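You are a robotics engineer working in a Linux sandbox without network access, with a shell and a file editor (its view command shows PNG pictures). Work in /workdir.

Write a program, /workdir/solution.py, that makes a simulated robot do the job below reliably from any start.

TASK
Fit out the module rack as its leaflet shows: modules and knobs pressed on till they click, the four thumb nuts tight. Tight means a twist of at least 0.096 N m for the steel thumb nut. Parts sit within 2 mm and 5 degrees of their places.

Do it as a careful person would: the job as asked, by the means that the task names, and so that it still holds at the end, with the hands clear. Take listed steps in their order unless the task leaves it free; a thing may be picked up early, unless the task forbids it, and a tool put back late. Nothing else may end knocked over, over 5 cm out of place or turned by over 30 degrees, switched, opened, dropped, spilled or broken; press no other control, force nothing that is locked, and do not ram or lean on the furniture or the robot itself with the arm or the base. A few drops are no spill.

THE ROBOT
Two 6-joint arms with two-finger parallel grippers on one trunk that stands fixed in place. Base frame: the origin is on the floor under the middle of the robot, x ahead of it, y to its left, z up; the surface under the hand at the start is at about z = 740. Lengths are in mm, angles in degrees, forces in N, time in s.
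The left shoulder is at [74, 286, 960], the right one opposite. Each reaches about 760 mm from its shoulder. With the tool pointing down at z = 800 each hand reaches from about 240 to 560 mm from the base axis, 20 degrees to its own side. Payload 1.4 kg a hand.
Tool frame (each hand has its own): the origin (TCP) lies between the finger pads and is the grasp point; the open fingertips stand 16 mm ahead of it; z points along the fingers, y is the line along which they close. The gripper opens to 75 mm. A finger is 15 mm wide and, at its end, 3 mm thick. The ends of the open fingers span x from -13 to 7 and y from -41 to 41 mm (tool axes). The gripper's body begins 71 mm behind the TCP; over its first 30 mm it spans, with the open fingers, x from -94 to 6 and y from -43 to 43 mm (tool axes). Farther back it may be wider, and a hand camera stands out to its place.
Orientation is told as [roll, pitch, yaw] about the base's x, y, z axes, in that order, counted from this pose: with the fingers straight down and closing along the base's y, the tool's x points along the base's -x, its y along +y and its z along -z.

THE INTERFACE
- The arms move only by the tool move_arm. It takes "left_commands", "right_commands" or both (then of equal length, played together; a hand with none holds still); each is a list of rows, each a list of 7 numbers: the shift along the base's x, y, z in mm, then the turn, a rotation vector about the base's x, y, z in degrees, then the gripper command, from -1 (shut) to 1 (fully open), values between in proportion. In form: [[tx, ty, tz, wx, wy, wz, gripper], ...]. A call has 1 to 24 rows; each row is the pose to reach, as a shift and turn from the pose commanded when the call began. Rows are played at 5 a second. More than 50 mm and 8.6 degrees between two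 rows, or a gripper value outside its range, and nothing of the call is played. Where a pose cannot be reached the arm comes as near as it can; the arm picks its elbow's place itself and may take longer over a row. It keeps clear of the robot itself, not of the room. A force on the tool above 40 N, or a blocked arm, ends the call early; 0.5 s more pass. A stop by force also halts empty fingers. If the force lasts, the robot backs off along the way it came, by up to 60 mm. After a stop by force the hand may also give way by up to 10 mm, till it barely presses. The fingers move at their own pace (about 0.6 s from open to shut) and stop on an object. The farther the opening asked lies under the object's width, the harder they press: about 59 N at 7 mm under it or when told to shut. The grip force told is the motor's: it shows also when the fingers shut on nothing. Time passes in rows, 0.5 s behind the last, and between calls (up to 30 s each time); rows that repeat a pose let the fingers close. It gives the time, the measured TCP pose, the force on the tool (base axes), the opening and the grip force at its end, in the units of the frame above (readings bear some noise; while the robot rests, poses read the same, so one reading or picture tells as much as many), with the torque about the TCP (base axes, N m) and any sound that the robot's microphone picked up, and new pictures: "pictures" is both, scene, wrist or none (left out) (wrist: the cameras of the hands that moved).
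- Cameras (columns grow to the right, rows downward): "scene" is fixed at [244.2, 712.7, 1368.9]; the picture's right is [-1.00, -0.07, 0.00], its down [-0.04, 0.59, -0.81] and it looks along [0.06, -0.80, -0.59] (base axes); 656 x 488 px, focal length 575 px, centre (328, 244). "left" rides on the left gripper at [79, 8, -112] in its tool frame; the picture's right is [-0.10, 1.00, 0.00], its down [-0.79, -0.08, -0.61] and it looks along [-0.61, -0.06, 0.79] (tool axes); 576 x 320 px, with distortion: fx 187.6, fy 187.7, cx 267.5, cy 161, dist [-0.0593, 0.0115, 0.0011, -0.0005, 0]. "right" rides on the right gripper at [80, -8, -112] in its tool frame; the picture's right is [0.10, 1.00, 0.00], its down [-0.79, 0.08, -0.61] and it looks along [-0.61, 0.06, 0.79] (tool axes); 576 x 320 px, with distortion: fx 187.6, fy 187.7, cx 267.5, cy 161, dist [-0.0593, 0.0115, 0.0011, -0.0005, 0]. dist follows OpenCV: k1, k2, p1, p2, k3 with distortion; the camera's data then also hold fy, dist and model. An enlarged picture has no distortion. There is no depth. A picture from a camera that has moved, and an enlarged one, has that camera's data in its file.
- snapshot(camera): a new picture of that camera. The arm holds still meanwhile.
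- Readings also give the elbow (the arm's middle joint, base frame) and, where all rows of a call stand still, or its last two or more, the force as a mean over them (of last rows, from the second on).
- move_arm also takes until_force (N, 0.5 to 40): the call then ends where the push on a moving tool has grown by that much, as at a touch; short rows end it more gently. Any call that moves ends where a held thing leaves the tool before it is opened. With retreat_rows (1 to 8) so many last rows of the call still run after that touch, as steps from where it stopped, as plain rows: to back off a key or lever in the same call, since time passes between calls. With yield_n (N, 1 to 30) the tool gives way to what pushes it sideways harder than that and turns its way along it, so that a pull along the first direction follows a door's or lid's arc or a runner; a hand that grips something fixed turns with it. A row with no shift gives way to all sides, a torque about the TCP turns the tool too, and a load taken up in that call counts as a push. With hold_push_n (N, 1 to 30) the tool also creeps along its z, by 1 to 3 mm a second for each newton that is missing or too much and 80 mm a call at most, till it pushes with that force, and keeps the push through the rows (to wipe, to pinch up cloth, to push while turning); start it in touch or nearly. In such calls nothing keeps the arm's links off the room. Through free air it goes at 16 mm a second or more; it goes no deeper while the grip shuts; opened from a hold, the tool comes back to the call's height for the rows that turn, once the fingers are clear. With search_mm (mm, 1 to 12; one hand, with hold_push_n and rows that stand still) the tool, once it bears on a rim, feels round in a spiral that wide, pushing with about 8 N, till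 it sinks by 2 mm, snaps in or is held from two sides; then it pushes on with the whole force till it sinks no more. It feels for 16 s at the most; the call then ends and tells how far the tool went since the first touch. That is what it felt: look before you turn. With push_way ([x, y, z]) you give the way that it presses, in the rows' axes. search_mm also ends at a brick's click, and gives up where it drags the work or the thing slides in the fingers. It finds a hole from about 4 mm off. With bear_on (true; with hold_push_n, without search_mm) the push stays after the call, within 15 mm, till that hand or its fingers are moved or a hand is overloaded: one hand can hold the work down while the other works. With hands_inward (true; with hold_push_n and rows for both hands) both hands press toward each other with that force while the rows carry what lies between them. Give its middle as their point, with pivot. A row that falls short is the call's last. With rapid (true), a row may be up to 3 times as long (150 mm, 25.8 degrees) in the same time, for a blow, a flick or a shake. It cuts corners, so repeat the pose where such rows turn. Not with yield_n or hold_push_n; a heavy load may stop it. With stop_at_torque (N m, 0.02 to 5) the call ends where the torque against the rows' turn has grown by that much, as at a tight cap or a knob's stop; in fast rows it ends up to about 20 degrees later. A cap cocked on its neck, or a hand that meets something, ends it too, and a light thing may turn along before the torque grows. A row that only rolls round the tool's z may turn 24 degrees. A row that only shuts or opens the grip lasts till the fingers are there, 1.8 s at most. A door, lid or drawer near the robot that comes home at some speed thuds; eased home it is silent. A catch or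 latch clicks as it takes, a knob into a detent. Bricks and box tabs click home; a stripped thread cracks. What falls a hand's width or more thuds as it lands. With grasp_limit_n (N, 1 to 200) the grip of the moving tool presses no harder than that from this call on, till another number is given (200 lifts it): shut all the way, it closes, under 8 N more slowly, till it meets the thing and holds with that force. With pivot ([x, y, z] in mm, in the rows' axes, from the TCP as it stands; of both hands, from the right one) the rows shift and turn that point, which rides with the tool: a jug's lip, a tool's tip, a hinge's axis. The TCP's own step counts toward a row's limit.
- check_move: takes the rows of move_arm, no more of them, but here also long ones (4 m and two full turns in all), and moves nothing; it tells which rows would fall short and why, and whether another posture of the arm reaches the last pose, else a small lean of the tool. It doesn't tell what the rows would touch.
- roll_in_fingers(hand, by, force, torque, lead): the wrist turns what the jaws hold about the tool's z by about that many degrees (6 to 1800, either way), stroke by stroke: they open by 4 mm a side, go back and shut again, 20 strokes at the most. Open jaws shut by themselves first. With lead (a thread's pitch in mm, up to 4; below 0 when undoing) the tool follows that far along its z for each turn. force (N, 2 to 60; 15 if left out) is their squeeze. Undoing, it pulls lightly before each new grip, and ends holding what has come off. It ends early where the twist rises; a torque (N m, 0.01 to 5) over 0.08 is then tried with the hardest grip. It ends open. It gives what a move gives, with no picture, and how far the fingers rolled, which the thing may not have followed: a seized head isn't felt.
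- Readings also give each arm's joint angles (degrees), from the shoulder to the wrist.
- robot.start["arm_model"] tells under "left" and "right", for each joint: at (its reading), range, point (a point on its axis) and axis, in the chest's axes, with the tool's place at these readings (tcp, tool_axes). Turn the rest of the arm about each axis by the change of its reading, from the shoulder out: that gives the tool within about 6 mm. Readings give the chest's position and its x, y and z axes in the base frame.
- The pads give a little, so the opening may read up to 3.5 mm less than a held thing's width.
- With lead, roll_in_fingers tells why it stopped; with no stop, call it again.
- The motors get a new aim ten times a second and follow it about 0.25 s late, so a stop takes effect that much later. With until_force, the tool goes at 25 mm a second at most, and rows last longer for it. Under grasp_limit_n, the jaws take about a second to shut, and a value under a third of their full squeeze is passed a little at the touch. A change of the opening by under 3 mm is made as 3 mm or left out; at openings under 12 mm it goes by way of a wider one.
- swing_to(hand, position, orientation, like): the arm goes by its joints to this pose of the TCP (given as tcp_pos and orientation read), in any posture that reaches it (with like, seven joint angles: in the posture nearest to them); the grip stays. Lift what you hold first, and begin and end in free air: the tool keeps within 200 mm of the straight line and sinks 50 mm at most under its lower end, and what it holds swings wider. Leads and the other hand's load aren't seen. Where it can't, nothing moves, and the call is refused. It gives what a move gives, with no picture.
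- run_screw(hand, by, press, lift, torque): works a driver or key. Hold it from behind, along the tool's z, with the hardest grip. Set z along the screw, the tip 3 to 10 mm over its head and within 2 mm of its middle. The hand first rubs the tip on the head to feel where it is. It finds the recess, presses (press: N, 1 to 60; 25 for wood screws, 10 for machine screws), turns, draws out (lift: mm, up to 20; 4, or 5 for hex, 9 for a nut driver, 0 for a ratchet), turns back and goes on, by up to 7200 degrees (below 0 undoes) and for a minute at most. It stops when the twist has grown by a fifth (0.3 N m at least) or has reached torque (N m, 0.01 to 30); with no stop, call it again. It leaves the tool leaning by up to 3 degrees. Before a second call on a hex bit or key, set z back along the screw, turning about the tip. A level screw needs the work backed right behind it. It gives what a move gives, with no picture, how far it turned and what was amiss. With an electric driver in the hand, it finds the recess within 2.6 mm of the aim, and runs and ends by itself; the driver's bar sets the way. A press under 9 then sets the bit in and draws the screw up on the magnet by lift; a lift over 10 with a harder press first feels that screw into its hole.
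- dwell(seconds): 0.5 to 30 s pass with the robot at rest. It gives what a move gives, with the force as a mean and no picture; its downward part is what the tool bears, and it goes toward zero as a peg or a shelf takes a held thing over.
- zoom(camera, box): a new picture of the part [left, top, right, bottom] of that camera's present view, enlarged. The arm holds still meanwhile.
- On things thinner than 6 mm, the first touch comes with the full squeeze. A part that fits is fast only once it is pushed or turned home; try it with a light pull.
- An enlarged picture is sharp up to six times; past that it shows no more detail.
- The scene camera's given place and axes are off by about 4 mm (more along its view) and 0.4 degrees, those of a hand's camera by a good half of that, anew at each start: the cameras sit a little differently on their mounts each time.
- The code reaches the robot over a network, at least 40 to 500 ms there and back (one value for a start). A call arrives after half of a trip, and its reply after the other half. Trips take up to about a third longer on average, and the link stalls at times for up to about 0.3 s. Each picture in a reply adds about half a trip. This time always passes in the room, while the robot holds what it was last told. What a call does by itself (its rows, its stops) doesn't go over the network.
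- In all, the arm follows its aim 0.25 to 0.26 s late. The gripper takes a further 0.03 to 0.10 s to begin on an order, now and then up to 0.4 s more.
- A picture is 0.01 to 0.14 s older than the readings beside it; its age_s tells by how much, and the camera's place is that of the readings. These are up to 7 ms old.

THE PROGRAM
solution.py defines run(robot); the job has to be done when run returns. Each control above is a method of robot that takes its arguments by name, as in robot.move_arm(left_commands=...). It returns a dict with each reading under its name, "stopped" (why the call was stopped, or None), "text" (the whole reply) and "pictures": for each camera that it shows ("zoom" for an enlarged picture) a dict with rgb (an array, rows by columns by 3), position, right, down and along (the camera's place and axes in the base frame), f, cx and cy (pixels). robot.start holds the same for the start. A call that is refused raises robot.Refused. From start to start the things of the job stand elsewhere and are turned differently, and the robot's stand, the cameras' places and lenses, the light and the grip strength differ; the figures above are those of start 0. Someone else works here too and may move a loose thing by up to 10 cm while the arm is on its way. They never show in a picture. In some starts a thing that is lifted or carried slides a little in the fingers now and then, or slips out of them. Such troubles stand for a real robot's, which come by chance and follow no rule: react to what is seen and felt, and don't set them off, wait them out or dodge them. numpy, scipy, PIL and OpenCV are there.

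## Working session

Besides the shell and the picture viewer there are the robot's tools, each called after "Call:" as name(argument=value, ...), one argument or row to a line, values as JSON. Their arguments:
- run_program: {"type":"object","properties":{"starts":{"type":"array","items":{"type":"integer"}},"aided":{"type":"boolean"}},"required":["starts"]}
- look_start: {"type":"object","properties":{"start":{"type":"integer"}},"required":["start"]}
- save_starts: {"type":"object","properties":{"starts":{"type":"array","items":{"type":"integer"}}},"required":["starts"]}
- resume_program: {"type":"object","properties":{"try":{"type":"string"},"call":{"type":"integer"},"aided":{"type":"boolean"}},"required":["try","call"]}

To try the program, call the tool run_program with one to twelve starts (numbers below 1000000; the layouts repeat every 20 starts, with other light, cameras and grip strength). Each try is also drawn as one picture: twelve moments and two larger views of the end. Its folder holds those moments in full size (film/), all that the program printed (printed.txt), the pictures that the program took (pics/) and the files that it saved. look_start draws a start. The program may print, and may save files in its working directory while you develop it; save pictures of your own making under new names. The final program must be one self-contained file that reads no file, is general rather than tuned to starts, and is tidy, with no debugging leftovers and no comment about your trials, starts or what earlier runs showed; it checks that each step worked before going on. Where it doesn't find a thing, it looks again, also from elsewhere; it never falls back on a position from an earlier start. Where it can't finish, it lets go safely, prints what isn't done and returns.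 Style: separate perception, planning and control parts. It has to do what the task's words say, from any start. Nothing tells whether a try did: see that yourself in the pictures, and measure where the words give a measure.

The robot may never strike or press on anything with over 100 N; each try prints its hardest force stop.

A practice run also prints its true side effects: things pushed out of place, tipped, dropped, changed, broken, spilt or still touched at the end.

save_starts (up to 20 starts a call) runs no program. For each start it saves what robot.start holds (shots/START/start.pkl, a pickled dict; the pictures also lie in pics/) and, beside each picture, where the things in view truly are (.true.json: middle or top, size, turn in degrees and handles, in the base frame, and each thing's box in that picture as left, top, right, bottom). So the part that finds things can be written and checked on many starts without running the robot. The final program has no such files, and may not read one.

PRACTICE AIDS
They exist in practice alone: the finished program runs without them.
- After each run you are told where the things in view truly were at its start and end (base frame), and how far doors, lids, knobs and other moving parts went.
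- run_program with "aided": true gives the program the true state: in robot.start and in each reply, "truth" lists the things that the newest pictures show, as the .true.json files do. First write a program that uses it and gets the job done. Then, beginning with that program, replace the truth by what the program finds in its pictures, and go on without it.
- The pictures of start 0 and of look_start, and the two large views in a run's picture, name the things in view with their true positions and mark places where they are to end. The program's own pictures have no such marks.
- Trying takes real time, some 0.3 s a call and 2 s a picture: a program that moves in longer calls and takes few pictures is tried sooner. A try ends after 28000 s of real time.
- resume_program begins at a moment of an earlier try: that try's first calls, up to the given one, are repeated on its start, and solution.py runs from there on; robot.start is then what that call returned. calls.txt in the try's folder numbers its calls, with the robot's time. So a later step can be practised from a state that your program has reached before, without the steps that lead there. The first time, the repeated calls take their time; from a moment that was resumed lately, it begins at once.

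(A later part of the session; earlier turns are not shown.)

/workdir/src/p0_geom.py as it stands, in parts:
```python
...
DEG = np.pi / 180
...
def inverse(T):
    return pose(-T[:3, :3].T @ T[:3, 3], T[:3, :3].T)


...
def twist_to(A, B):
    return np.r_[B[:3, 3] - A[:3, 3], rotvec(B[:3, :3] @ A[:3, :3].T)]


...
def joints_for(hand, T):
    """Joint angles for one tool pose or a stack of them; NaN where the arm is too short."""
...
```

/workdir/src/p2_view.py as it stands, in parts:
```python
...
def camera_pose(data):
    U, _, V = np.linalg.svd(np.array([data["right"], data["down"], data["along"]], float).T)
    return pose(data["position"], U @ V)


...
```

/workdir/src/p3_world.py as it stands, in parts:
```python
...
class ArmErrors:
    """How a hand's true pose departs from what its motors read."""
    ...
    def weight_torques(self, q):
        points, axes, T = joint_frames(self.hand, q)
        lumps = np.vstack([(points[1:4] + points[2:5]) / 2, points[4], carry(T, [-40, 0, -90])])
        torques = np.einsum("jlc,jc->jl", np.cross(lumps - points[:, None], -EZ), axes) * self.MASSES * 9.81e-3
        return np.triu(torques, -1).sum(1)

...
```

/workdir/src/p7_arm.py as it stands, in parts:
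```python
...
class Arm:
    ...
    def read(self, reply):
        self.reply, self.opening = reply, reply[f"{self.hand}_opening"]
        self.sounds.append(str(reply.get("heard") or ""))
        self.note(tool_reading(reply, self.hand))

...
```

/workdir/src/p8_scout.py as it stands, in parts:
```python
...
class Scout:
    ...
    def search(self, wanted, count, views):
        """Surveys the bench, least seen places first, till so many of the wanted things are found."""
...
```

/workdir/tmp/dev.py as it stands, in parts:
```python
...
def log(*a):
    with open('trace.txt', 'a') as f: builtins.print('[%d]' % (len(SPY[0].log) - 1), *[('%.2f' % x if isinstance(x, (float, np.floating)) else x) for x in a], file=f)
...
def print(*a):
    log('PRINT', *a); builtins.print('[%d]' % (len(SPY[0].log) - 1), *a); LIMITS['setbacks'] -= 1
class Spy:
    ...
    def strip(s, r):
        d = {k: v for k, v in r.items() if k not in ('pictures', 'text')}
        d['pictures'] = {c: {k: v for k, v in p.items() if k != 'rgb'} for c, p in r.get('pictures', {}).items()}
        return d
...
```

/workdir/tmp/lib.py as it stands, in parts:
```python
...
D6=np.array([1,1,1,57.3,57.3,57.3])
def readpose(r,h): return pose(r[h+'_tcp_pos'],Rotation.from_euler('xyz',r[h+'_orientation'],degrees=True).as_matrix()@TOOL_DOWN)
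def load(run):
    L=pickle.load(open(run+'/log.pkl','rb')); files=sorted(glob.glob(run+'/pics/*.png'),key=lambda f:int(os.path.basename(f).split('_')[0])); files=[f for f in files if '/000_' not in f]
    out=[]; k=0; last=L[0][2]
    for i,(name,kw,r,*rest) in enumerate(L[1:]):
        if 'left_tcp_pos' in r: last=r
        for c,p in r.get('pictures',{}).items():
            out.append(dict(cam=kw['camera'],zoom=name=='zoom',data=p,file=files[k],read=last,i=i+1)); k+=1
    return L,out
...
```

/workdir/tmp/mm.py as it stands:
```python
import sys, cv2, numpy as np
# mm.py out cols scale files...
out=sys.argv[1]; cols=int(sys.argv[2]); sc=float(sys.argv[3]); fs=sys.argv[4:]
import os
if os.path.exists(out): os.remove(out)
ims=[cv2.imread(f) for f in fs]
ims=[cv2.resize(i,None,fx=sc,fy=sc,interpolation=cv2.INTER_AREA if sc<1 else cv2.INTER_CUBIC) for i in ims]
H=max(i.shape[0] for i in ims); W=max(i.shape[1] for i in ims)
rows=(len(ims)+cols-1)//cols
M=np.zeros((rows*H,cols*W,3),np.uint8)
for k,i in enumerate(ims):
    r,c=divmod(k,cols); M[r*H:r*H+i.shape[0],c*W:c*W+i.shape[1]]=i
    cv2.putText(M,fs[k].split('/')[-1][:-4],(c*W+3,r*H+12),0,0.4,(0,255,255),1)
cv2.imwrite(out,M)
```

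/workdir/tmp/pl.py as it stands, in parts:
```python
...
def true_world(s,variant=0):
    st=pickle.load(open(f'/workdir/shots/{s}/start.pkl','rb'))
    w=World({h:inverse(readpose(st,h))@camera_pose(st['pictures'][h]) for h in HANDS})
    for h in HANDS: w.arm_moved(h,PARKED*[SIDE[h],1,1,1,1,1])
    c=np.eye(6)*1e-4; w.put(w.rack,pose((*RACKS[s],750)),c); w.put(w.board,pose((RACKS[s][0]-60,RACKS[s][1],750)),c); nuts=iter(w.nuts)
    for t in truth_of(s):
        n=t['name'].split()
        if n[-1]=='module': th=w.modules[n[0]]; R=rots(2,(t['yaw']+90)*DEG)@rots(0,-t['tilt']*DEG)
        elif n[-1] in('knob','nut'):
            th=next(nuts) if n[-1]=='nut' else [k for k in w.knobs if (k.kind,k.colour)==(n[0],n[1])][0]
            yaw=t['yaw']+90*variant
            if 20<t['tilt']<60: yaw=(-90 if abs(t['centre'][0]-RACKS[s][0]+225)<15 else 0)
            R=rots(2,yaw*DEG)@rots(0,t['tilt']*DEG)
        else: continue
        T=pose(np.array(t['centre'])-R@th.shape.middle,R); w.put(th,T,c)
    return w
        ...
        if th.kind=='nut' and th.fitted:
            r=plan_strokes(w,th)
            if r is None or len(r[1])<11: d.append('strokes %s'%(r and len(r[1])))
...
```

```bash
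cd /workdir; head -c 1500 tmp/t4.py; echo ------; sed -i 's/plan_strokes(w,th)/plan_strokes(w,th,seat)/; s/w.put(w.rack,pose((\*RACKS\[s\],750)),c);/w.put(w.rack,pose((*RACKS[s],750)),c); w.site=w.pose(w.rack);/' tmp/pl.py; export OPENBLAS_NUM_THREADS=1; (timeout 560 python3 tmp/pl.py 0 0 1 2 3 4 5 6 7 8 9 > tmp/pl_a.txt 2>&1 &  timeout 560 python3 tmp/pl.py 0 10 11 12 13 14 15 16 17 18 19 > tmp/pl_b.txt 2>&1; wait); cat tmp/pl_a.txt tmp/pl_b.txt | cut -c1-210
```

```text
exec(open('/workdir/tmp/lib.py').read())
def truth_of(s):
    seen={}
    for f in glob.glob(f'/workdir/shots/{s}/pics/*.true.json'):
        for t in json.load(open(f))['things']: seen[(t['name'],tuple(t['centre']))]=t
    return list(seen.values())
def nearest(world,s,p):
    p=carry(pose((*RACKS[s],750))@inverse(world.pose(world.rack)),p); T=truth_of(s)
    t=min(T,key=lambda t:np.linalg.norm(t['centre']-p)); return f"{t['name']} t{t['tilt']} d{np.linalg.norm(t['centre']-p):.1f}"
if __name__=='__main__':
  run=sys.argv[1]; s=int(run.split('start')[1])%20
  R=Replay(run); world=R.world; ims=[]; album=[]
  for e,h,op,p in R.pictures():
    if not e['zoom']:
        fit=find_rack(world,p)
        if not world.rack.found: world.put(world.rack, pose((*fit.T[:2,3], BOARD_Z), rots(2, np.arctan2(fit.T[1,0],fit.T[0,0]))), spread((60,60,0.1),(0.05,0.05,10)))
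        world.seen_at(h, world.rack, inverse(p.T)@fit.T, 4*fit.covariance+spread(1,.3))
    world.observe(p,h,op-2.5)
    if not world.board.found: world.put(world.board, best_guesses(world.board.shape,[world.pose(world.rack)@pose((-60,0,0))],world.solids(),[p],50,1)[0], spread((5,5,.1),(.05,.05,1)))
    album.append(p)
    if len(album)==2: world.anchor(world.board); album=album[1:]+[p]
  t0=time.time()
  for c,m in world.modules.items():
    spots=sorted((sp for p in album[:1]+album[9:11] for sp in module_spots(world,p,c)),key=lambda s:-s[0])
    for a,place in spots[:1]:
        v=Verdict(world,[m],place,album,35); print(c,in------
0 (411, -30) moves 18 cpu 4
    red module[ 383 -290  770]: r20(t2 r-0 w8+13>t2 @413,-257a88) r14(t35 r0 w8+13>t-52 @451,-279a0) r2(t15 r0 w26+13>t15)
    green module[455 242 770]: l16(t35 r0 w8+13>t-52 @393,215a0) l5(t22 r0 w26+13>t22)
    green small knob[170 267 748]: NONE
1 (461, 20) moves 17 cpu 4
    green large knob[ 224 -140  753]: r10(t-14 r-8 w21+16>t-25 @297,-40a20) r1(t7 r-0 w21+16>t7)
2 (461, 120) moves 17 cpu 4
    red module[ 471 -125  786]: l8(t38 r0 w26+13>t38)
    yellow module[461 -35 770]: r15(t43 r0 w8+13>t-45 @278,-112a0) l3(t7 r0 w26+13>t7)
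    green module[432 410 770]: l13(t35 r0 w8+13>t-52 @431,376a0) l3(t15 r0 w26+13>t15)
    thumb nut[577  18 749]: r17(t27 r15 w18+16>t-44 @317,42a20) l1(t7 r-0 w18+16>t7)
    red small knob:unknown
    blue small knob:unknown
3 (411, 70) moves 20 cpu 5
    red module[ 473 -200  770]: r21(t2 r-0 w8+13>t2 @413,-157a88) r13(t43 r0 w8+13>t-45 @253,-52a0) l2(t7 r0 w26+13>t7)
    green module[304 323 770]: l22(t7 r-2 w53+13>t7 @353,306a88) r17(t43 r0 w8+13>t-45 @449,-93a0) r2(t15 r0 w26+13>t15)
4 (561, 20) moves 20 cpu 5
    red module[ 571 -225  786]: r13(t52 r0 w26+13>t52)
    green module[518 259 770]: l26(t7 r-2 w53+13>t7 @488,260a88) r19(t50 r0 w8+13>t-38 @438,-274a0) r6(t30 r0 w26+13>t30)
    thumb nut[ 647 -104  756]: r10(t45 r0 w18+16>t45) strokes 9
    green large knob[ 326 -129  753]: l10(t-8 r17 w21+16>t22 @381,-99a0) r3(t22 r0 w21+16>t22)
    blue small knob[ 320 -240  748]: r18(t-22 r-0 w16+16>t48 @362,-182a20) l8(t38 r-0 w16+16>t38)
    yellow small knob[453  45 758]: l8(t38 r0 w16+16>t38)
    green small knob[339 139 758]: r8(t38 r0 w16+16>t38)
5 (511, 20) moves 18 cpu 3
    red module[ 521 -225  786]: r10(t45 r0 w26+13>t45)
    green module[419 276 770]: l22(t2 r-0 w8+13>t2 @435,284a88) r16(t50 r0 w8+13>t-38 @441,-130a0) r3(t22 r0 w26+13>t22)
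    blue small knob[ 388 -251  758]: r8(t38 r0 w16+16>t38)
    green small knob[461 339 758]: l9(t38 r0 w16+16>t38)
6 (461, 20) moves 21 cpu 5
    red module[ 399 -254  770]: r21(t2 r-0 w8+13>t2 @389,-278a88) r14(t43 r0 w8+13>t-45 @349,119a0) l1(t15 r0 w26+13>t15)
    blue module[469 216 770]: l14(t50 r0 w8+13>t-38 @521,239a0) l3(t15 r0 w26+13>t15)
    green module[357 290 770]: l21(t2 r-0 w8+13>t2 @352,265a88) r15(t50 r0 w8+13>t-38 @433,-204a0) r2(t15 r0 w26+13>t15)
7 (511, 20) moves 23 cpu 6
    red module[ 492 -220  770]: r18(t43 r0 w8+13>t-45 @328,-212a0) l8(t30 r0 w8+13>t30)
    blue module[554 176 770]: l26(t2 r-0 w8+13>t2 @339,138a88) l14(t43 r0 w8+13>t-45 @342,182a0) l4(t22 r0 w26+13>t22)
    green module[438 280 770]: l18(t35 r0 w8+13>t-52 @359,188a0) l7(t38 r0 w26+13>t38)
    blue large knob[638  50 751]: l31(t34 r-26 w21+16>t22 @407,187a90) l9(t-22 r-0 w21+16>t48 @424,167a20) l1(t15 r-0 w21+16>t15)
    green large knob[275 -46 753]: l10(t-7 r0 w21+16>t-25 @343,-76a20) r2(t15 r0 w21+16>t15)
    blue small knob[276 -84 748]: l8(t22 r15 w16+16>t22)
8 (461, 120) moves 20 cpu 4
    red module[ 471 -125  786]: l8(t38 r0 w26+13>t38)
    yellow module[390 -53 770]: r22(t7 r2 w53+13>t7 @392,-107a88) r13(t-35 r-0 w8+13>t52 @391,-30a0) l3(t15 r0 w26+13>t15)
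    green module[400 373 770]: l21(t2 r-0 w8+13>t2 @523,265a88) l13(t-43 r-0 w8+13>t45 @483,312a0) l3(t15 r0 w26+13>t15)
9 (511, 20) moves 18 cpu 4
    red module[ 521 -225  786]: r10(t45 r0 w26+13>t45)
    green module[545 291 770]: l24(t7 r-2 w53+13>t7 @453,256a88) r17(t50 r0 w8+13>t-38 @468,-205a0) r3(t22 r0 w26+13>t22)
    blue small knob[ 414 -259  758]: r8(t38 r0 w16+16>t38)
    green small knob[284 349 748]: l13(t30 r0 w16+16>t30)
10 (561, -30) moves 20 cpu 4
    red module[ 571 -275  786]: r10(t45 r0 w26+13>t45)
    blue module[571 140 786]: l8(t38 r0 w26+13>t38)
    green module[502 236 770]: l24(t2 r-0 w8+13>t2 @479,271a88) r18(t50 r0 w8+13>t-38 @479,-250a0) r5(t30 r0 w26+13>t30)
    thumb nut[389  81 756]: l4(t30 r0 w18+16>t30) strokes 9
    green large knob[ 311 -279  751]: l18(t-13 r30 w21+16>t55 @354,-242a20) r3(t22 r0 w21+16>t22)
    red small knob[454 151 758]: l8(t38 r0 w16+16>t38)
    blue small knob[310 -63 748]: r17(t-22 r0 w16+16>t48 @437,5a20) r8(t38 r-0 w16+16>t38)
    green small knob[356 286 758]: r11(t45 r0 w16+16>t45)
11 (511, -80) moves 18 cpu 4
    yellow module[ 513 -223  770]: r14(t-35 r-0 w8+13>t52 @512,-291a0) r3(t15 r0 w26+13>t15)
    green module[568 178 770]: l18(t35 r0 w8+13>t-52 @359,54a0) r4(t15 r0 w26+13>t15)
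    thumb nut[611  26 756]: l13(t52 r0 w18+16>t52)
    red small knob:unknown
    green small knob[271 102 748]: l14(t-14 r-15 w16+16>t55 @307,86a20) r4(t22 r-0 w16+16>t22)
12 (511, -30) moves 20 cpu 5
    red module[ 601 -302  770]: r17(t43 r0 w8+13>t-45 @348,-93a0) l4(t22 r0 w26+13>t22)
    yellow module[ 538 -166  770]: r30(t22 r2 w53+9>t22 @371,-164a88) r14(t-35 r-0 w8+13>t52 @390,-153a0) r3(t22 r0 w26+13>t22)
    green module[525 250 770]: l23(t7 r-2 w53+13>t7 @487,244a88) r15(t50 r0 w8+13>t-38 @331,-149a0) r3(t15 r0 w26+13>t15)
    thumb nut[614  47 756]: l10(t25 r-15 w18+16>t26)
    yellow large knob:unknown
13 (511, 20) moves 21 cpu 6
    red module[ 521 -225  786]: r10(t45 r0 w26+13>t45)
    yellow module[ 543 -127  770]: r16(t-35 r-0 w8+13>t52 @545,-178a0) r5(t30 r0 w26+13>t30)
    green module[619 301 770]: l17(t55 r0 w8+13>t-30 @327,94a0) r4(t22 r0 w26+13>t22)
    thumb nut[627 -15 749]: NONE
    blue small knob[265 -48 748]: l19(t-7 r0 w16+16>t-8 @353,-15a90) l14(t30 r0 w16+16>t-40 @342,75a20) l4(t30 r0 w16+16>t30)
    green small knob[397 361 748]: l18(t-0 r0 w16+16>t-0 @457,306a90) l12(t-30 r0 w16+16>t40 @386,120a20) r5(t30 r-0 w16+16>t30)
14 (511, 70) moves 20 cpu 5
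    red module[ 521 -175  786]: r14(t52 r0 w26+13>t52)
    blue module[549 234 770]: l23(t15 r-2 w53+13>t15 @434,297a88) l13(t-35 r-0 w8+13>t52 @426,277a0) l3(t15 r0 w26+13>t15)
    green module[503 364 770]: l17(t35 r0 w8+13>t-52 @481,326a0) l5(t30 r0 w26+13>t30)
    thumb nut:unknown
    thumb nut[643 -72 746]: r23(t45 r-0 w18+16>t-31 @379,-67a104) r9(t-30 r-0 w18+16>t40 @371,-39a20) l2(t15 r0 w18+16>t15)
15 (461, 20) moves 24 cpu 7
    red module[ 522 -229  770]: r22(t15 r2 w53+13>t15 @304,-191a88) r13(t-35 r-0 w8+13>t52 @281,-136a0) l3(t15 r0 w26+13>t15)
    blue module[435 164 770]: l21(t50 r0 w8+9>t-38 @291,291a0) l3(t15 r0 w26+13>t15)
    green module[478 304 770]: l16(t35 r0 w8+13>t-52 @377,281a0) l5(t22 r0 w26+13>t22)
    thumb nut[592  -7 746]: l29(t45 r-0 w18+9>t-31 @413,235a104) l9(t45 r-0 w18+16>t-25 @395,166a20) l1(t15 r-0 w18+16>t15)
    green small knob[216 199 748]: l20(t-22 r-0 w16+16>t-22 @320,146a90) l10(t-30 r0 w16+16>t40 @337,55a20) r3(t22 r-0 w16+16>t22)
16 (461, -30) moves 21 cpu 5
    red module[ 471 -317  770]: r15(t35 r0 w8+13>t-52 @504,-312a0) r3(t22 r0 w26+13>t22)
    blue module[506 141 770]: l23(t2 r-0 w8+13>t2 @301,287a88) l16(t-35 r-0 w8+13>t52 @368,166a0) l3(t22 r0 w26+13>t22)
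    green module[456 219 770]: l21(t2 r-0 w8+13>t2 @468,245a88) r15(t50 r0 w8+13>t-38 @495,-228a0) r2(t15 r0 w26+13>t15)
17 (461, -30) moves 16 cpu 3
    red module[ 361 -241  770]: r20(t2 r-0 w8+13>t2 @317,-253a88) r13(t-35 r-0 w8+13>t52 @320,-284a0) r3(t22 r0 w26+13>t22)
    green module[471 215 786]: l8(t38 r0 w26+13>t38)
    thumb nut:unknown
    yellow small knob:unknown
18 (511, 70) moves 21 cpu 4
    red module[ 613 -158  769]: r15(t52 r0 w8+13>t-38 @351,-24a0) l2(t15 r0 w26+13>t15)
    blue module[498 217 770]: l14(t43 r0 w8+13>t-45 @426,277a0) l3(t15 r0 w26+13>t15)
    yellow module[503 -91 770]: r24(t22 r2 w53+13>t22 @510,-174a88) r16(t50 r0 w8+13>t-38 @351,-24a0) l4(t22 r0 w26+13>t22)
    green module[537 338 770]: l17(t35 r0 w8+13>t-52 @481,326a0) l5(t30 r0 w26+13>t30)
19 (461, -80) moves 17 cpu 3
    red module[ 535 -364  770]: r15(t35 r0 w8+13>t-52 @504,-362a0) r2(t15 r0 w26+13>t15)
    green module[471 165 786]: l12(t45 r0 w26+13>t45)
    thumb nut[557 -14 756]: r11(t14 r15 w18+16>t15)
    green small knob[519 209 758]: l10(t38 r0 w16+16>t38)
```

```bash
cd /workdir; cat > tmp/st1.py <<'E'
import re,glob,sys,numpy as np
np.set_printoptions(precision=1,suppress=True,linewidth=200)
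for f in sorted(glob.glob(sys.argv[1]+'_start*/trace.txt')):
    started=False; plan=''
    for l in open(f):
        if 'PREPARED' in l: started=True
        if not started: continue
        if 'PLAN' in l: plan=l
        m=re.search(r'see (\w) f(\d+) cam \[([^\]]*)\]([^\[]*)',l)
        if m:
            v=np.array(m[3].split(),float); sc=[float(x) for x in re.findall(r'[a-zA-Z](\d\.\d\d)',m[4])]
            if np.linalg.norm(v[:3])>3.0 or (len(sc)>1 and np.median(sc)<0.4) or (len(sc)==1 and sc[0]<0.4): print(f.split('/')[1][4:],l.strip()[:150])
E
python3 tmp/st1.py runs/024; echo; grep -h -A14 "PLAN.*roll-\?[1-9][0-9] ->\|PLAN.*roll-\?[5-9] ->" runs/024_start*/trace.txt | grep "PLAN\|PICKED\|PRINT\|fingers" | cut -c1-130 | head -70
```

```text
start102 [139]     see r f359 cam [2.3 1.9 2.4 0.2 0.1 0.1] R0.68 B0.83 ym0.77 tn0.78 ysk0.86 held [ 0.9 -0.1  0.2  0.1  1.1 -0. ]
start104 [50]     see r f717 cam [-0.2 -1.5  0.3 -0.2  0.2 -0.1] B0.05 rm0.02 ym0.66 tn0.20
start104 [1188]     see r f740 cam [ 0.1 -0.   0.   0.  -0.  -0. ] gsk0.33 held [-1.3 -0.4 -0.1 -0.1 -2.1  0. ]
start104 [1194]     see r f738 cam [ 0.  0. -0. -0. -0. -0.] R0.20 bm0.12 ym0.06 gm0.10 bsk0.06 ysk0.17 gsk0.50 held [ 0.1  0.   0.1 -0.   0.3  0. ]
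start104 [1196]     see r f740 cam [ 0.1 -0.3 -1.5 -0.1  0.  -0. ] R0.48 bm0.35 ym0.34 gm0.29 bsk0.42 ysk0.28 gsk0.48 held [ 0.1 -0.   0.   0.1  0.3 -0.1]
start108 [39]     see l f350 cam [-3.2 -0.8 -1.  -0.  -0.1  0. ] R0.64 B0.85 bm0.82 gm0.61 tn0.52
start108 [41]     see l f350 cam [-2.6  1.6  0.9  0.   0.   0. ] B0.83 gm0.72 tn0.75 tn0.76 rlk0.77 blk0.77 ylk0.50 rsk0.76 ysk0.63
start108 [66]     see l f354 cam [-0.1  2.3  0.1  0.2  0.3 -0.2] R0.43 B0.03 rm0.72 tn0.32 glk0.32 held [ 0.1 -0.1  0.1  0.2  0.1 -0. ]
start109 [57]     see l f350 cam [-0.8 -3.6  0.2 -0.3  0.3 -0.3] B0.78 bm0.77 gm0.63 tn0.89 tn0.37 blk0.74
start109 [63]     see l f349 cam [ 0.2  0.6  0.1  0.1  0.  -0.3] B0.37 bm0.14 tn0.16 blk0.28
start109 [233]     see l f352 cam [-0.  0. -0. -0. -0. -0.] R0.19 B0.01 rm0.22 bm0.24 ym0.26 gm0.74 glk0.07 held [ 0.3 -0.2 -0.1  0.1  0.2 -0.1]
start109 [235]     see l f352 cam [ 0.  0. -0. -0.  0. -0.] R0.22 B0.05 rm0.18 bm0.27 ym0.19 gm0.75 glk0.20 held [ 0.2  0.1 -0.1 -0.1  0.1  0.2]
start110 [879]     see l f740 cam [ 0. -0.  0. -0. -0. -0.] bsk0.21 held [0. 0. 0. 0. 0. 0.]
start114 [34]     see l f353 cam [-3.1 -1.  -0.6  0.3 -0.1  0.1] R0.82 B0.47 bm0.10
start114 [199]     see r f351 cam [ 0. -0. -0.  0. -0.  0.] R0.26 B0.00 rm0.12 bm0.10 ym0.74 tn0.20 held [ 0.1  0.1 -0.1 -0.1  0.1  0.1]
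start114 [360]     see r f527 cam [ 0.  0.  0. -0. -0. -0.] R0.20 ym0.08 gm0.04 tn0.28
start114 [362]     see r f730 cam [ 0.  -0.2 -1.2  0.1 -0.   0. ] R0.62 gm0.16
start114 [372]     see r f521 cam [ 0.1  0.   0.1  0.  -0.  -0. ] tn0.17 tn0.29
start114 [817]     see r f706 cam [-0.3  0.  -0.7  0.   0.   0. ] R0.48 bm0.03 ym0.04 gm0.12
start115 [602]     see r f739 cam [-0.   0.   0.1 -0.1  0.   0. ] R0.12 tn0.69 rlk0.03 held [-1.   0.1 -0.5  0.2 -0.1 -0.2]
start116 [757]     see l f735 cam [-0.   0.2  0.1 -0.   0.   0. ] ylk0.38
start116 [891]     see r f735 cam [ 0. -0. -0. -0.  0.  0.] ysk0.32
start118 [38]     see l f350 cam [-2.4  1.7 -1.4 -0.1  0.1 -0.1] R0.69 B0.78 bm0.87 tn0.71 rlk0.84 ysk0.81
start118 [123]     see r f350 cam [ 2.2  0.6  2.2  0.2 -0.4 -0.3] R0.78 B0.19 ym0.73 blk0.88
start118 [127]     see r f349 cam [ 0.8  0.9 -1.4  0.1 -0.1  0. ] B0.42 ym0.31
start118 [129]     see r f346 cam [-0.  0. -0. -0. -0.  0.] B0.28 ym0.01

[415]  PLAN thumb nut via cost 20.7 right w18/34 yaw2 tilt26 roll15 -> [ -46. -185.    9.] a90 yaw-56 tilt26 roll0 cpu 1
[427]    fingers F[1.3 0.7 3. ] Mz 0.05 op 17.8 moved [ 0.3  0.3 -1.3]
[430]  PICKED thumb nut [ 2.1  0.1  1.7 -0.3  0.7 -0.5] 900.70
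[900]  PLAN green large knob via cost 8.4 left w21/37 yaw-167 tilt-11 roll8 -> [-180. -119.   -0.] a0 yaw-79 tilt22 roll0 cpu 1
[908]    fingers F[ 0.1 -0.5  1.5] Mz -0.01 op 20.9 moved [ 0.5 -1.  -0.1]
[911]  PICKED green large knob [-1.8  0.1 -1.  -0.2 -1.9  0.1] 1707.40
[981]  PLAN blue small knob via cost 20.6 left w16/32 yaw-180 tilt-15 roll15 -> [-199. -201.    2.] a20 yaw-57 tilt55 roll0 cpu 0
[990]    fingers F[-1.2  1.6  3.1] Mz -0.02 op 14.8 moved [ 0.1  0.3 -1.1]
[993]  PICKED blue small knob [-0.2 -0.5  2.7  0.   0.8 -0.1] 1842.00
[683]  PLAN blue large knob via cost 30.0 left w21/37 yaw-28 tilt34 roll-26 -> [-104.  167.   10.] a90 yaw43 tilt22 roll0 cpu 1
[693]    fingers F[0.4 0.3 3.5] Mz 0.04 op 25.5 moved [ 0.9 -0.3 -0.7]
[694]    fingers F[-0.6  1.   5. ] Mz 0.03 op 37.2 moved [-0.7 -1.1  0.4]
[694] PRINT Setback: the fingers did not close on the blue large knob as planned.
[707]  PLAN blue large knob via cost 35.2 left w21/37 yaw-29 tilt34 roll-26 -> [ -2. 172.  10.] a90 yaw86 tilt22 roll0 cpu 1
[717]    fingers F[1.1 0.5 2.7] Mz 0.0 op 25.5 moved [ 0.9 -0.2  0.1]
[718]    fingers F[-7.6  2.3  4.3] Mz 0.08 op 37.2 moved [-0.2 -0.3 -0. ]
[718] PRINT Setback: the fingers did not close on the blue large knob as planned.
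[721]  PLAN blue large knob via cost 40.1 left w21/37 yaw-28 tilt35 roll-19 -> [-149.   13.   10.] a90 yaw-116 tilt26 roll0 cpu 1
[731]    fingers F[-2.6  0.9  2.9] Mz -0.06 op 25.5 moved [ 0.3  0.1 -0.2]
[732]    fingers F[-0.4  0.8  3.1] Mz 0.04 op 37.2 moved [-0.1 -0.3  0.2]
[732] PRINT Setback: the fingers did not close on the blue large knob as planned.
[748]  PLAN blue large knob via cost 45.3 left w21/37 yaw-29 tilt34 roll-26 -> [-132.   -9.   10.] a90 yaw-118 tilt22 roll0 cpu 1
[758]    fingers F[ 2.2 -0.9  2.9] Mz 0.05 op 25.5 moved [-0.  -0.2 -0.3]
[759]    fingers F[ 6.  -1.7  3.1] Mz 0.06 op 37.2 moved [-0.7 -1.1  0.8]
[759] PRINT Setback: the fingers did not close on the blue large knob as planned.
[768]  PLAN blue large knob via cost 51.2 left w21/37 yaw-29 tilt35 roll-25 -> [-51. 185.  10.] a90 yaw81 tilt22 roll0 cpu 1
[781]    fingers F[-3.7  2.1  3.7] Mz -0.02 op 25.1 moved [ 0.5 -0.4  0. ]
[782]    fingers F[3.5 0.1 4.1] Mz 0.1 op 36.9 moved [-0.2 -0.6  0.1]
[782] PRINT Setback: the fingers did not close on the blue large knob as planned.
[793]  PLAN blue large knob via cost 56.1 left w21/37 yaw-29 tilt35 roll-25 -> [-15. 163.  10.] a90 yaw72 tilt22 roll0 cpu 1
[806]    fingers F[-2.2  1.4  1.9] Mz -0.03 op 25.1 moved [ 1.9 -0.9  0.8]
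[807]    fingers F[-3.8  0.8  3.1] Mz 0.02 op 36.9 moved [-0.5 -0.2 -1.1]
[807] PRINT Setback: the fingers did not close on the blue large knob as planned.
[817]  PLAN blue large knob via cost 60.5 left w21/37 yaw-28 tilt36 roll-19 -> [-63. 169.  10.] a90 yaw68 tilt26 roll0 cpu 1
[829]    fingers F[-2.   0.8  3.8] Mz -0.02 op 25.5 moved [ 0.2 -0.1  0. ]
[830]    fingers F[-6.3  1.7  3.7] Mz 0.01 op 37.2 moved [-1.2 -1.1 -0.1]
[830] PRINT Setback: the fingers did not close on the blue large knob as planned.
[771]  PLAN green large knob via cost 17.4 left w21/37 yaw-176 tilt-13 roll30 -> [-206. -212.    3.] a20 yaw-57 tilt55 roll0 cpu 0
[784]    fingers F[-2.4  7.2  3.5] Mz -0.01 op 20.0 moved [ 0.3 -1.  -0.1]
[787]  PICKED green large knob [ 0.8  0.   0.2  0.3 -0.  -1. ] 1620.10
[356]  PLAN thumb nut via cost 24.3 right w18/34 yaw1 tilt16 roll30 -> [-120.   19.   -0.] a0 yaw80 tilt19 roll0 cpu 1
[367]    fingers F[ 1.8 -0.1  1.3] Mz 0.01 op 0.0 moved [5.9 2.2 0.5]
[368]    fingers F[-2.5 -2.1  2.2] Mz -0.02 op 33.8 moved [-0.4  2.1  0.3]
[368] PRINT Setback: the fingers did not close on the thumb nut as planned.
[369]  PLAN thumb nut via cost 22.3 right w18/34 yaw19 tilt45 roll0 -> [ -60. -210.   12.] a104 yaw128 tilt-31 roll0 cpu 1
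[372] PRINT Setback: the thumb nut is not as it was last seen.
[372]  PLAN thumb nut final cost 3.0 left w18/34 yaw-21 tilt22 roll-0 -> [-60.  21.  66.] a0 yaw-29 tilt23 roll0 cpu 0
[161]  PLAN red small knob via cost 6.8 left w16/24 yaw4 tilt8 roll-15 -> [-168.   55.   -0.] a0 yaw41 tilt7 roll0 cpu 0
[167]    fingers F[-2.   0.3  0.8] Mz 0.0 op 14.8 moved [-0.5  0.1 -0.6]
[170]  PICKED red small knob [-2.5 -0.1 -0.9  0.6 -0.6 -0.1] 360.60
[176]    fingers F[1.  0.5 8.3] Mz -0.06 op 32.8 moved [ 1.2 -1.  -0.6]
[738]  PLAN red large knob final cost 7.0 right w21/37 yaw-13 tilt22 roll15 -> [-26.  63.  67.] a0 yaw29 tilt23 roll-0 cpu 0
[749]    fingers F[2.9 1.  5.5] Mz 0.0 op 22.4 moved [ 0.1  0.4 -0.3]
[752]  PICKED red large knob [ 2.9 -0.9  2.   4.3  0.3 -1.9] 1513.40
```

```bash
cd /workdir; python3 tmp/mm.py tmp/a.png 2 1 runs/024_start104/o1194.jpg runs/024_start109/o0233.jpg runs/024_start114/o0199.jpg runs/024_start115/o0602.jpg runs/024_start108/o0066.jpg runs/024_start104/o0050.jpg runs/024_start109/o0063.jpg runs/024_start114/o0372.jpg
```

```text
(no output)
```

View /workdir/tmp/a.png

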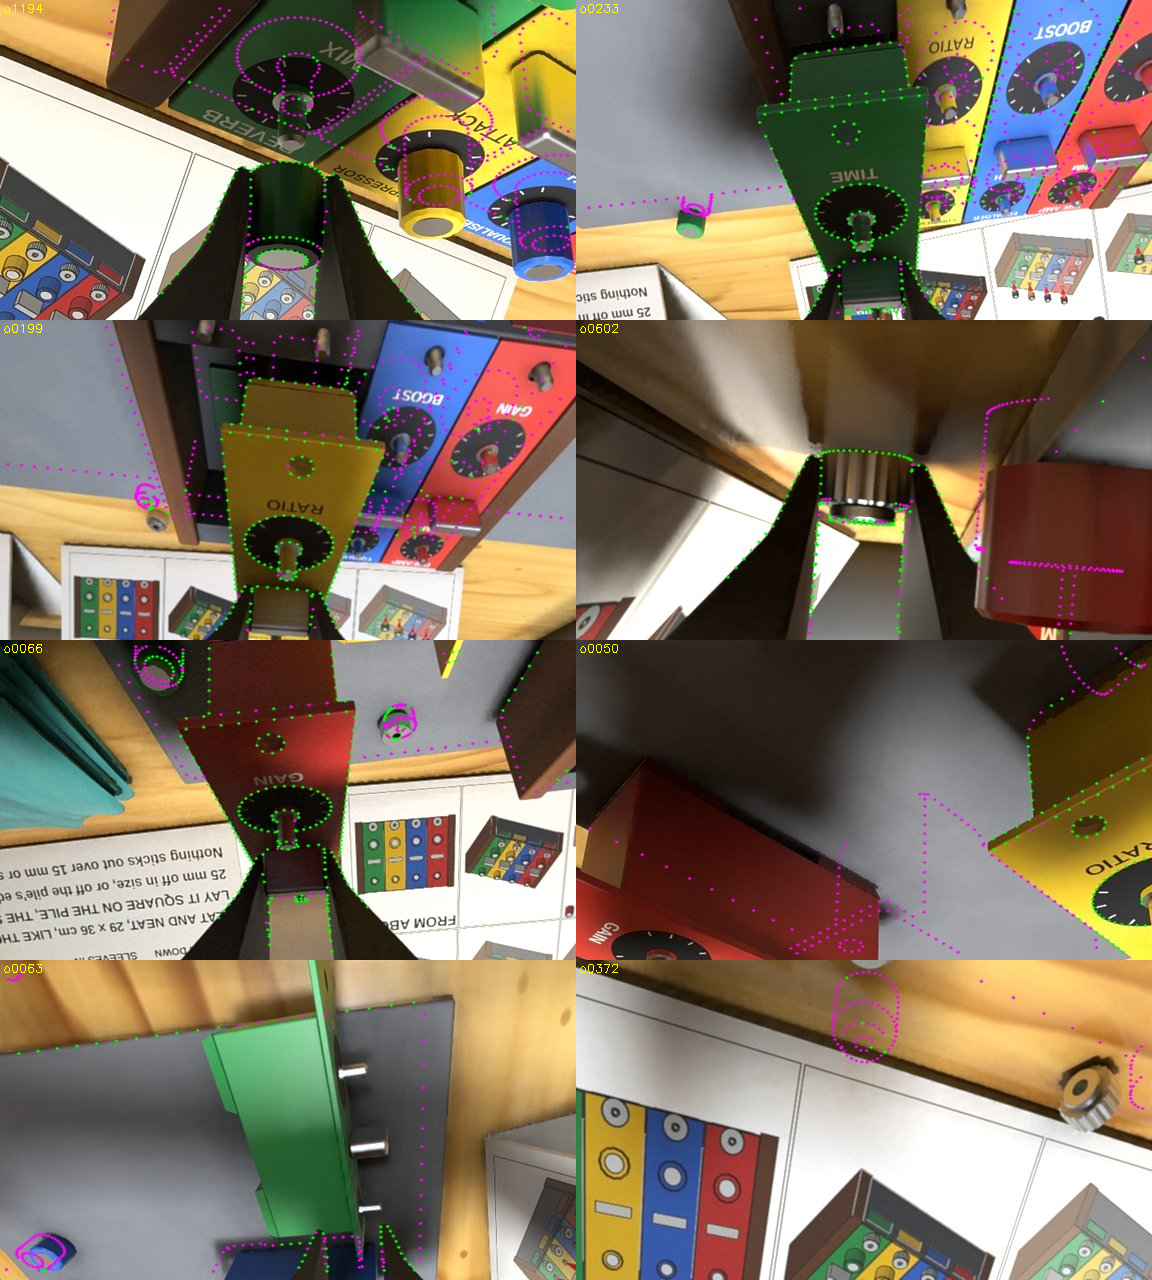

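```bash
cd /workdir; awk -F'[][]' '$2>=222 && $2<=243' runs/024_start109/trace.txt | grep -v "verdict" | cut -c1-190; awk -F'[][]' '$2>=1186 && $2<=1200' runs/024_start104/trace.txt | grep -v "verdict" | cut -c1-190; cat > tmp/q.py <<'E'
exec(open('/workdir/tmp/lib.py').read())
for run,ii in (('109',(231,233,235,237)),('104',(1192,1194,1196,1198)),('114',(197,199,201,360,362,372)),('115',(602,)),('108',(66,)),('109',(63,))):
    L=pickle.load(open(f'/workdir/runs/024_start{run}/log.pkl','rb'))
    for i in ii:
        n,kw,r,_=L[i]
        if n!='zoom': continue
        h=kw['camera']; k=i
        while 'left_tcp_pos' not in L[k][2]: k-=1
        m=L[k][2]; d=r['pictures']['zoom']; st=L[0][2]; mount=inverse(readpose(st,h))@camera_pose(st['pictures'][h])
        T=camera_pose(d)@inverse(mount); q=joints_for(h,T); E=ArmErrors(h)
        print(run,i,h,'q',q/DEG,'tq',E.weight_torques(q),'since move',twist_to(readpose(m,h),T)*D6,'age',d.get('age_s'))
E
python3 tmp/q.py
```

```text
[222]     see l f348 cam [-0.2  0.8  0.4 -0.  -0.2  0.1] R0.63 B0.84 tn0.82 tn0.81 blk0.82 rsk0.85 ysk0.85
[222]  examined green module [-47.9 201.4  36.2] a0 0.88
[222]  PLAN green module final cost 6.0 left w26/39 yaw-88 tilt30 roll0 -> [  0. -63.  13.] a0 yaw-0 tilt30 roll0 cpu 0
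[224]     see l f351 cam [ 0.4 -0.   0.3 -0.   0.1  0. ] R0.82 B0.84 rm0.85 gm0.79 tn0.82 tn0.79 blk0.84 rsk0.86 ysk0.85
[225]    go [ 1.4 -0.2  0.9  0.1 -0.2  0.2]
[226]     see l f352 cam [ 0.4 -0.  -0.1  0.   0.   0. ] R0.83 B0.84 rm0.84 gm0.80 tn0.82 tn0.80 blk0.84 rsk0.86 ysk0.85
[227]    dip [ 1.2 -0.6  0.  -0.   0.  -0.1] F[-0.3  0.1  1.4] Mz 0.04 op 38.6
[228]    fingers F[0.9 0.1 3.2] Mz 0.08 op 25.6 moved [ 0.1  0.  -0.5]
[229]     see l f355 cam [ 0.1  0.6  0.1 -0.   0.   0. ] R0.86 B0.84 rm0.58 gm0.81 tn0.79 tn0.81 blk0.86 rsk0.86 ysk0.85 held [-0.6  0.   0.4 -0.  -0.1 -0. ]
[231]     see l f355 cam [ 0.1  0.8 -1.4 -0.1  0.1  0.1] R0.75 B0.82 rm0.79 bm0.77 ym0.53 gm0.78 tn0.83 tn0.82 rlk0.85 blk0.86 ylk0.85 rsk0.86 bsk0.70 ysk0.85 held [-0.2  0.  -0.1  0.  -0.1 
[231]  PICKED green module [-0.5  0.  -0.3 -0.  -0.2 -0.1] 477.00
[233]     see l f352 cam [-0.  0. -0. -0. -0. -0.] R0.19 B0.01 rm0.22 bm0.24 ym0.26 gm0.74 glk0.07 held [ 0.3 -0.2 -0.1  0.1  0.2 -0.1]
[234]    go [ -2.3  -0.3 -10.6   0.9   1.   -0.2]
[235]     see l f352 cam [ 0.  0. -0. -0.  0. -0.] R0.22 B0.05 rm0.18 bm0.27 ym0.19 gm0.75 glk0.20 held [ 0.2  0.1 -0.1 -0.1  0.1  0.2]
[236]    go [-2.9  0.1 -0.1  0.4  0.4 -0.1]
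[237]     see l f352 cam [-0.1 -0.5 -1.7  0.2  0.1  0.4] R0.80 B0.83 rm0.76 bm0.80 ym0.79 gm0.77 glk0.54 held [-0.  -0.  -0.  -0.  -0.1  0. ]
[238]    dip [ -1.1  -0.2 -18.3  -0.1  -0.2  -0.2] gap [-0.8 -0.4 33.7] F[ 5.9 -6.1 -1. ] Mz 0.03 op 25.6
[239]    go [-1.3  0.5  0.2 -0.4 -0.2 -0.1]
[240]    press (4.0,) [-1.6  0.4 -3.7 -0.4  0.  -0. ] gap [-1.6 -0.   0.3] F[-0.5 -0.2  0. ] Mz -0.02 op 25.6
[241]     ! {'heard': 'snap'}
[241]    press (21, 0.0) [-0.3  0.6 -1.4 -0.4 -0.6  0.1] gap [ 0.4  0.1 -1.4] F[ 1.4 -0.7 -2.5] Mz 0.08 op 25.6
[242]    fingers F[-1.4  1.  -1.9] Mz 0.02 op 34.6 moved [ 0.2 -0.1  0.2]
[242]  MOUNTED green module True 496.70
[243]    go [ 2.  -2.2  7.2 -1.4 -1.6 -0. ]
[1186]    dip [ 1.5  0.5  0.   0.4 -0.5 -0. ] F[ 1.6 -0.2  3.1] Mz -0.04 op 31.6
[1187]    fingers F[-2.2 -2.2  2.5] Mz -0.05 op 14.8 moved [-0.3  0.4 -0.4]
[1188]     see r f740 cam [ 0.1 -0.   0.   0.  -0.  -0. ] gsk0.33 held [-1.3 -0.4 -0.1 -0.1 -2.1  0. ]
[1190]     see r f740 cam [ 0.2 -0.  -0.  -0.  -0.  -0.1] B0.86 gsk0.64 held [-0.4  0.2 -0.9  0.3  0.5 -0.1]
[1190]  PICKED green small knob [-1.1 -0.2 -1.7  0.1 -1.2 -0.1] 2154.40
[1192]     see r f357 cam [-1.6 -0.2  0.2 -0.1 -0.   0. ] R0.81 B0.85 rm0.79 bm0.81 ym0.81 gm0.77 blk0.76 ylk0.75 glk0.74 rsk0.77 bsk0.76 ysk0.81 gsk0.57 held [-0.1 -0.  -0.1  0.1 -0.3 -0.1]
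[1193]    go [ 0.1 -1.6  3.3  0.1 -0.3 -0.1]
[1194]     see r f738 cam [ 0.  0. -0. -0. -0. -0.] R0.20 bm0.12 ym0.06 gm0.10 bsk0.06 ysk0.17 gsk0.50 held [ 0.1  0.   0.1 -0.   0.3  0. ]
[1194]     find_held 0.48 [-0.2  0.3 -0.6 -1.   2.   0. ]
[1195]    go [ 1.  -0.2 -3.1 -0.1  0.3 -0.1]
[1196]     see r f740 cam [ 0.1 -0.3 -1.5 -0.1  0.  -0. ] R0.48 bm0.35 ym0.34 gm0.29 bsk0.42 ysk0.28 gsk0.48 held [ 0.1 -0.   0.   0.1  0.3 -0.1]
[1196]     find_held 0.44 [-0.4 -0.7 -0.3 -1.9  1.4  0.1]
[1197]    dip [ 4.   2.3 -0.1  0.4 -0.9  0.1] gap [ 2.6  5.5 11.7] F[8.6 4.2 2.4] Mz 0.03 op 14.8
[1197]    felt 0.31
[1198]    go [ 3.8  5.7 19.5  0.7 -2.   0.6]
[1199]     see r f737 cam [-0.9  0.2  0.4 -0.  -0.1  0. ] R0.76 bm0.80 ym0.79 gm0.79 bsk0.83 ysk0.75 gsk0.53 held [-0.2  0.1  0.3 -0.1  0.2  0. ]
[1199]     find_held 0.49 [-0.4 -0.5 -0.3 -1.3  1.6  0. ]
[1200]    dip [ 3.2 -0.2 -0.3  0.1 -0.4 -0.3] gap [ 3.3 -0.1 11.6] F[8.1 3.1 2.7] Mz 0.0 op 14.8
109 231 left q [ -5.53  26.15  -0.45  57.09 -29.52  83.33] tq [ 0.    8.92  5.26  0.18  0.23 -0.  ] since move [-1.04 -0.66  0.28  0.    0.1  -0.02] age 0.101
109 233 left q [-41.85  63.06 -65.46  65.77  19.68 -35.62] tq [ 0.   13.02  5.63  0.64 -0.14  0.  ] since move [-0.77  0.14 -0.41  0.07  0.23 -0.05] age 0.097
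109 235 left q [-41.59  60.09 -55.31  59.04  19.73 -35.15] tq [ 0.   12.95  5.76  0.63 -0.15  0.  ] since move [-0.46 -0.39 -0.71 -0.02  0.14 -0.1 ] age 0.08
109 237 left q [-41.42  57.69 -51.22  56.27  19.73 -35.42] tq [ 0.   12.82  5.81  0.66 -0.14  0.  ] since move [ 0.03 -0.77  0.06 -0.11  0.03 -0.11] age 0.07
104 1192 right q [ 24.32  65.87 -57.12  48.88   3.56  -4.77] tq [ 0.   13.52  5.96  0.78 -0.03 -0.  ] since move [ 0.35 -0.8  -0.69 -0.03 -0.06  0.03] age 0.043
104 1194 right q [ 24.58  68.03 -62.66  52.92   4.02  -4.29] tq [ 0.   13.59  5.91  0.77 -0.03 -0.  ] since move [ 0.4  -0.63 -0.04 -0.1  -0.07 -0.04] age 0.031
104 1196 right q [ 24.72  69.01 -61.3   51.01   3.95  -4.17] tq [ 0.   13.66  5.92  0.76 -0.03 -0.  ] since move [ 0.51 -0.8  -0.51 -0.08 -0.01 -0.04] age 0.027
114 199 right q [ 40.95  61.04 -62.96  65.01 -17.6   39.18] tq [ 0.   12.91  5.66  0.65  0.13 -0.  ] since move [ 0.21  0.1   1.03  0.06 -0.02  0.  ] age 0.123
114 201 right q [ 41.02  59.   -54.93  59.83 -17.59  38.92] tq [ 0.   12.86  5.76  0.63  0.13 -0.  ] since move [-0.8  -0.64 -0.9  -0.1   0.25  0.01] age 0.107
114 360 right q [ 21.89  72.88 -62.46  46.05  19.48  34.08] tq [ 0.   13.9   5.98  0.79 -0.16 -0.01] since move [-0.82 -0.25 -1.87 -0.13  0.37  0.07] age 0.115
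114 362 right q [ 22.39  76.09 -59.56  40.53  19.72  33.69] tq [ 0.   14.01  5.97  0.78 -0.16 -0.01] since move [-0.15  0.25 -0.17  0.04  0.11  0.06] age 0.117
114 372 right q [ 22.07  51.49 -23.18  11.86  -2.26   4.84] tq [ 0.   12.65  6.16  1.13  0.01 -0.  ] since move [ 0.97  0.88  2.59  0.09 -0.16  0.02] age 0.132
115 602 right q [ 18.77  70.39 -34.99  22.38  46.09 -48.42] tq [ 0.   13.35  5.54  0.71 -0.31 -0.  ] since move [ 0.86 -0.81 -0.64 -0.03 -0.02 -0.02] age 0.028
108 66 left q [-50.36  65.12 -62.46  60.36  24.23 -47.  ] tq [ 0.   13.27  5.75  0.65 -0.18  0.  ] since move [ 0.68 -0.59  1.54 -0.22 -0.15  0.11] age 0.029
109 63 left q [ -9.1   63.03 -53.86  77.38  -1.08  83.31] tq [ 0.   12.65  5.27  0.09 -0.02 -0.  ] since move [-2.04 -1.17 -0.92  0.04  0.29 -0.09] age 0.072
```

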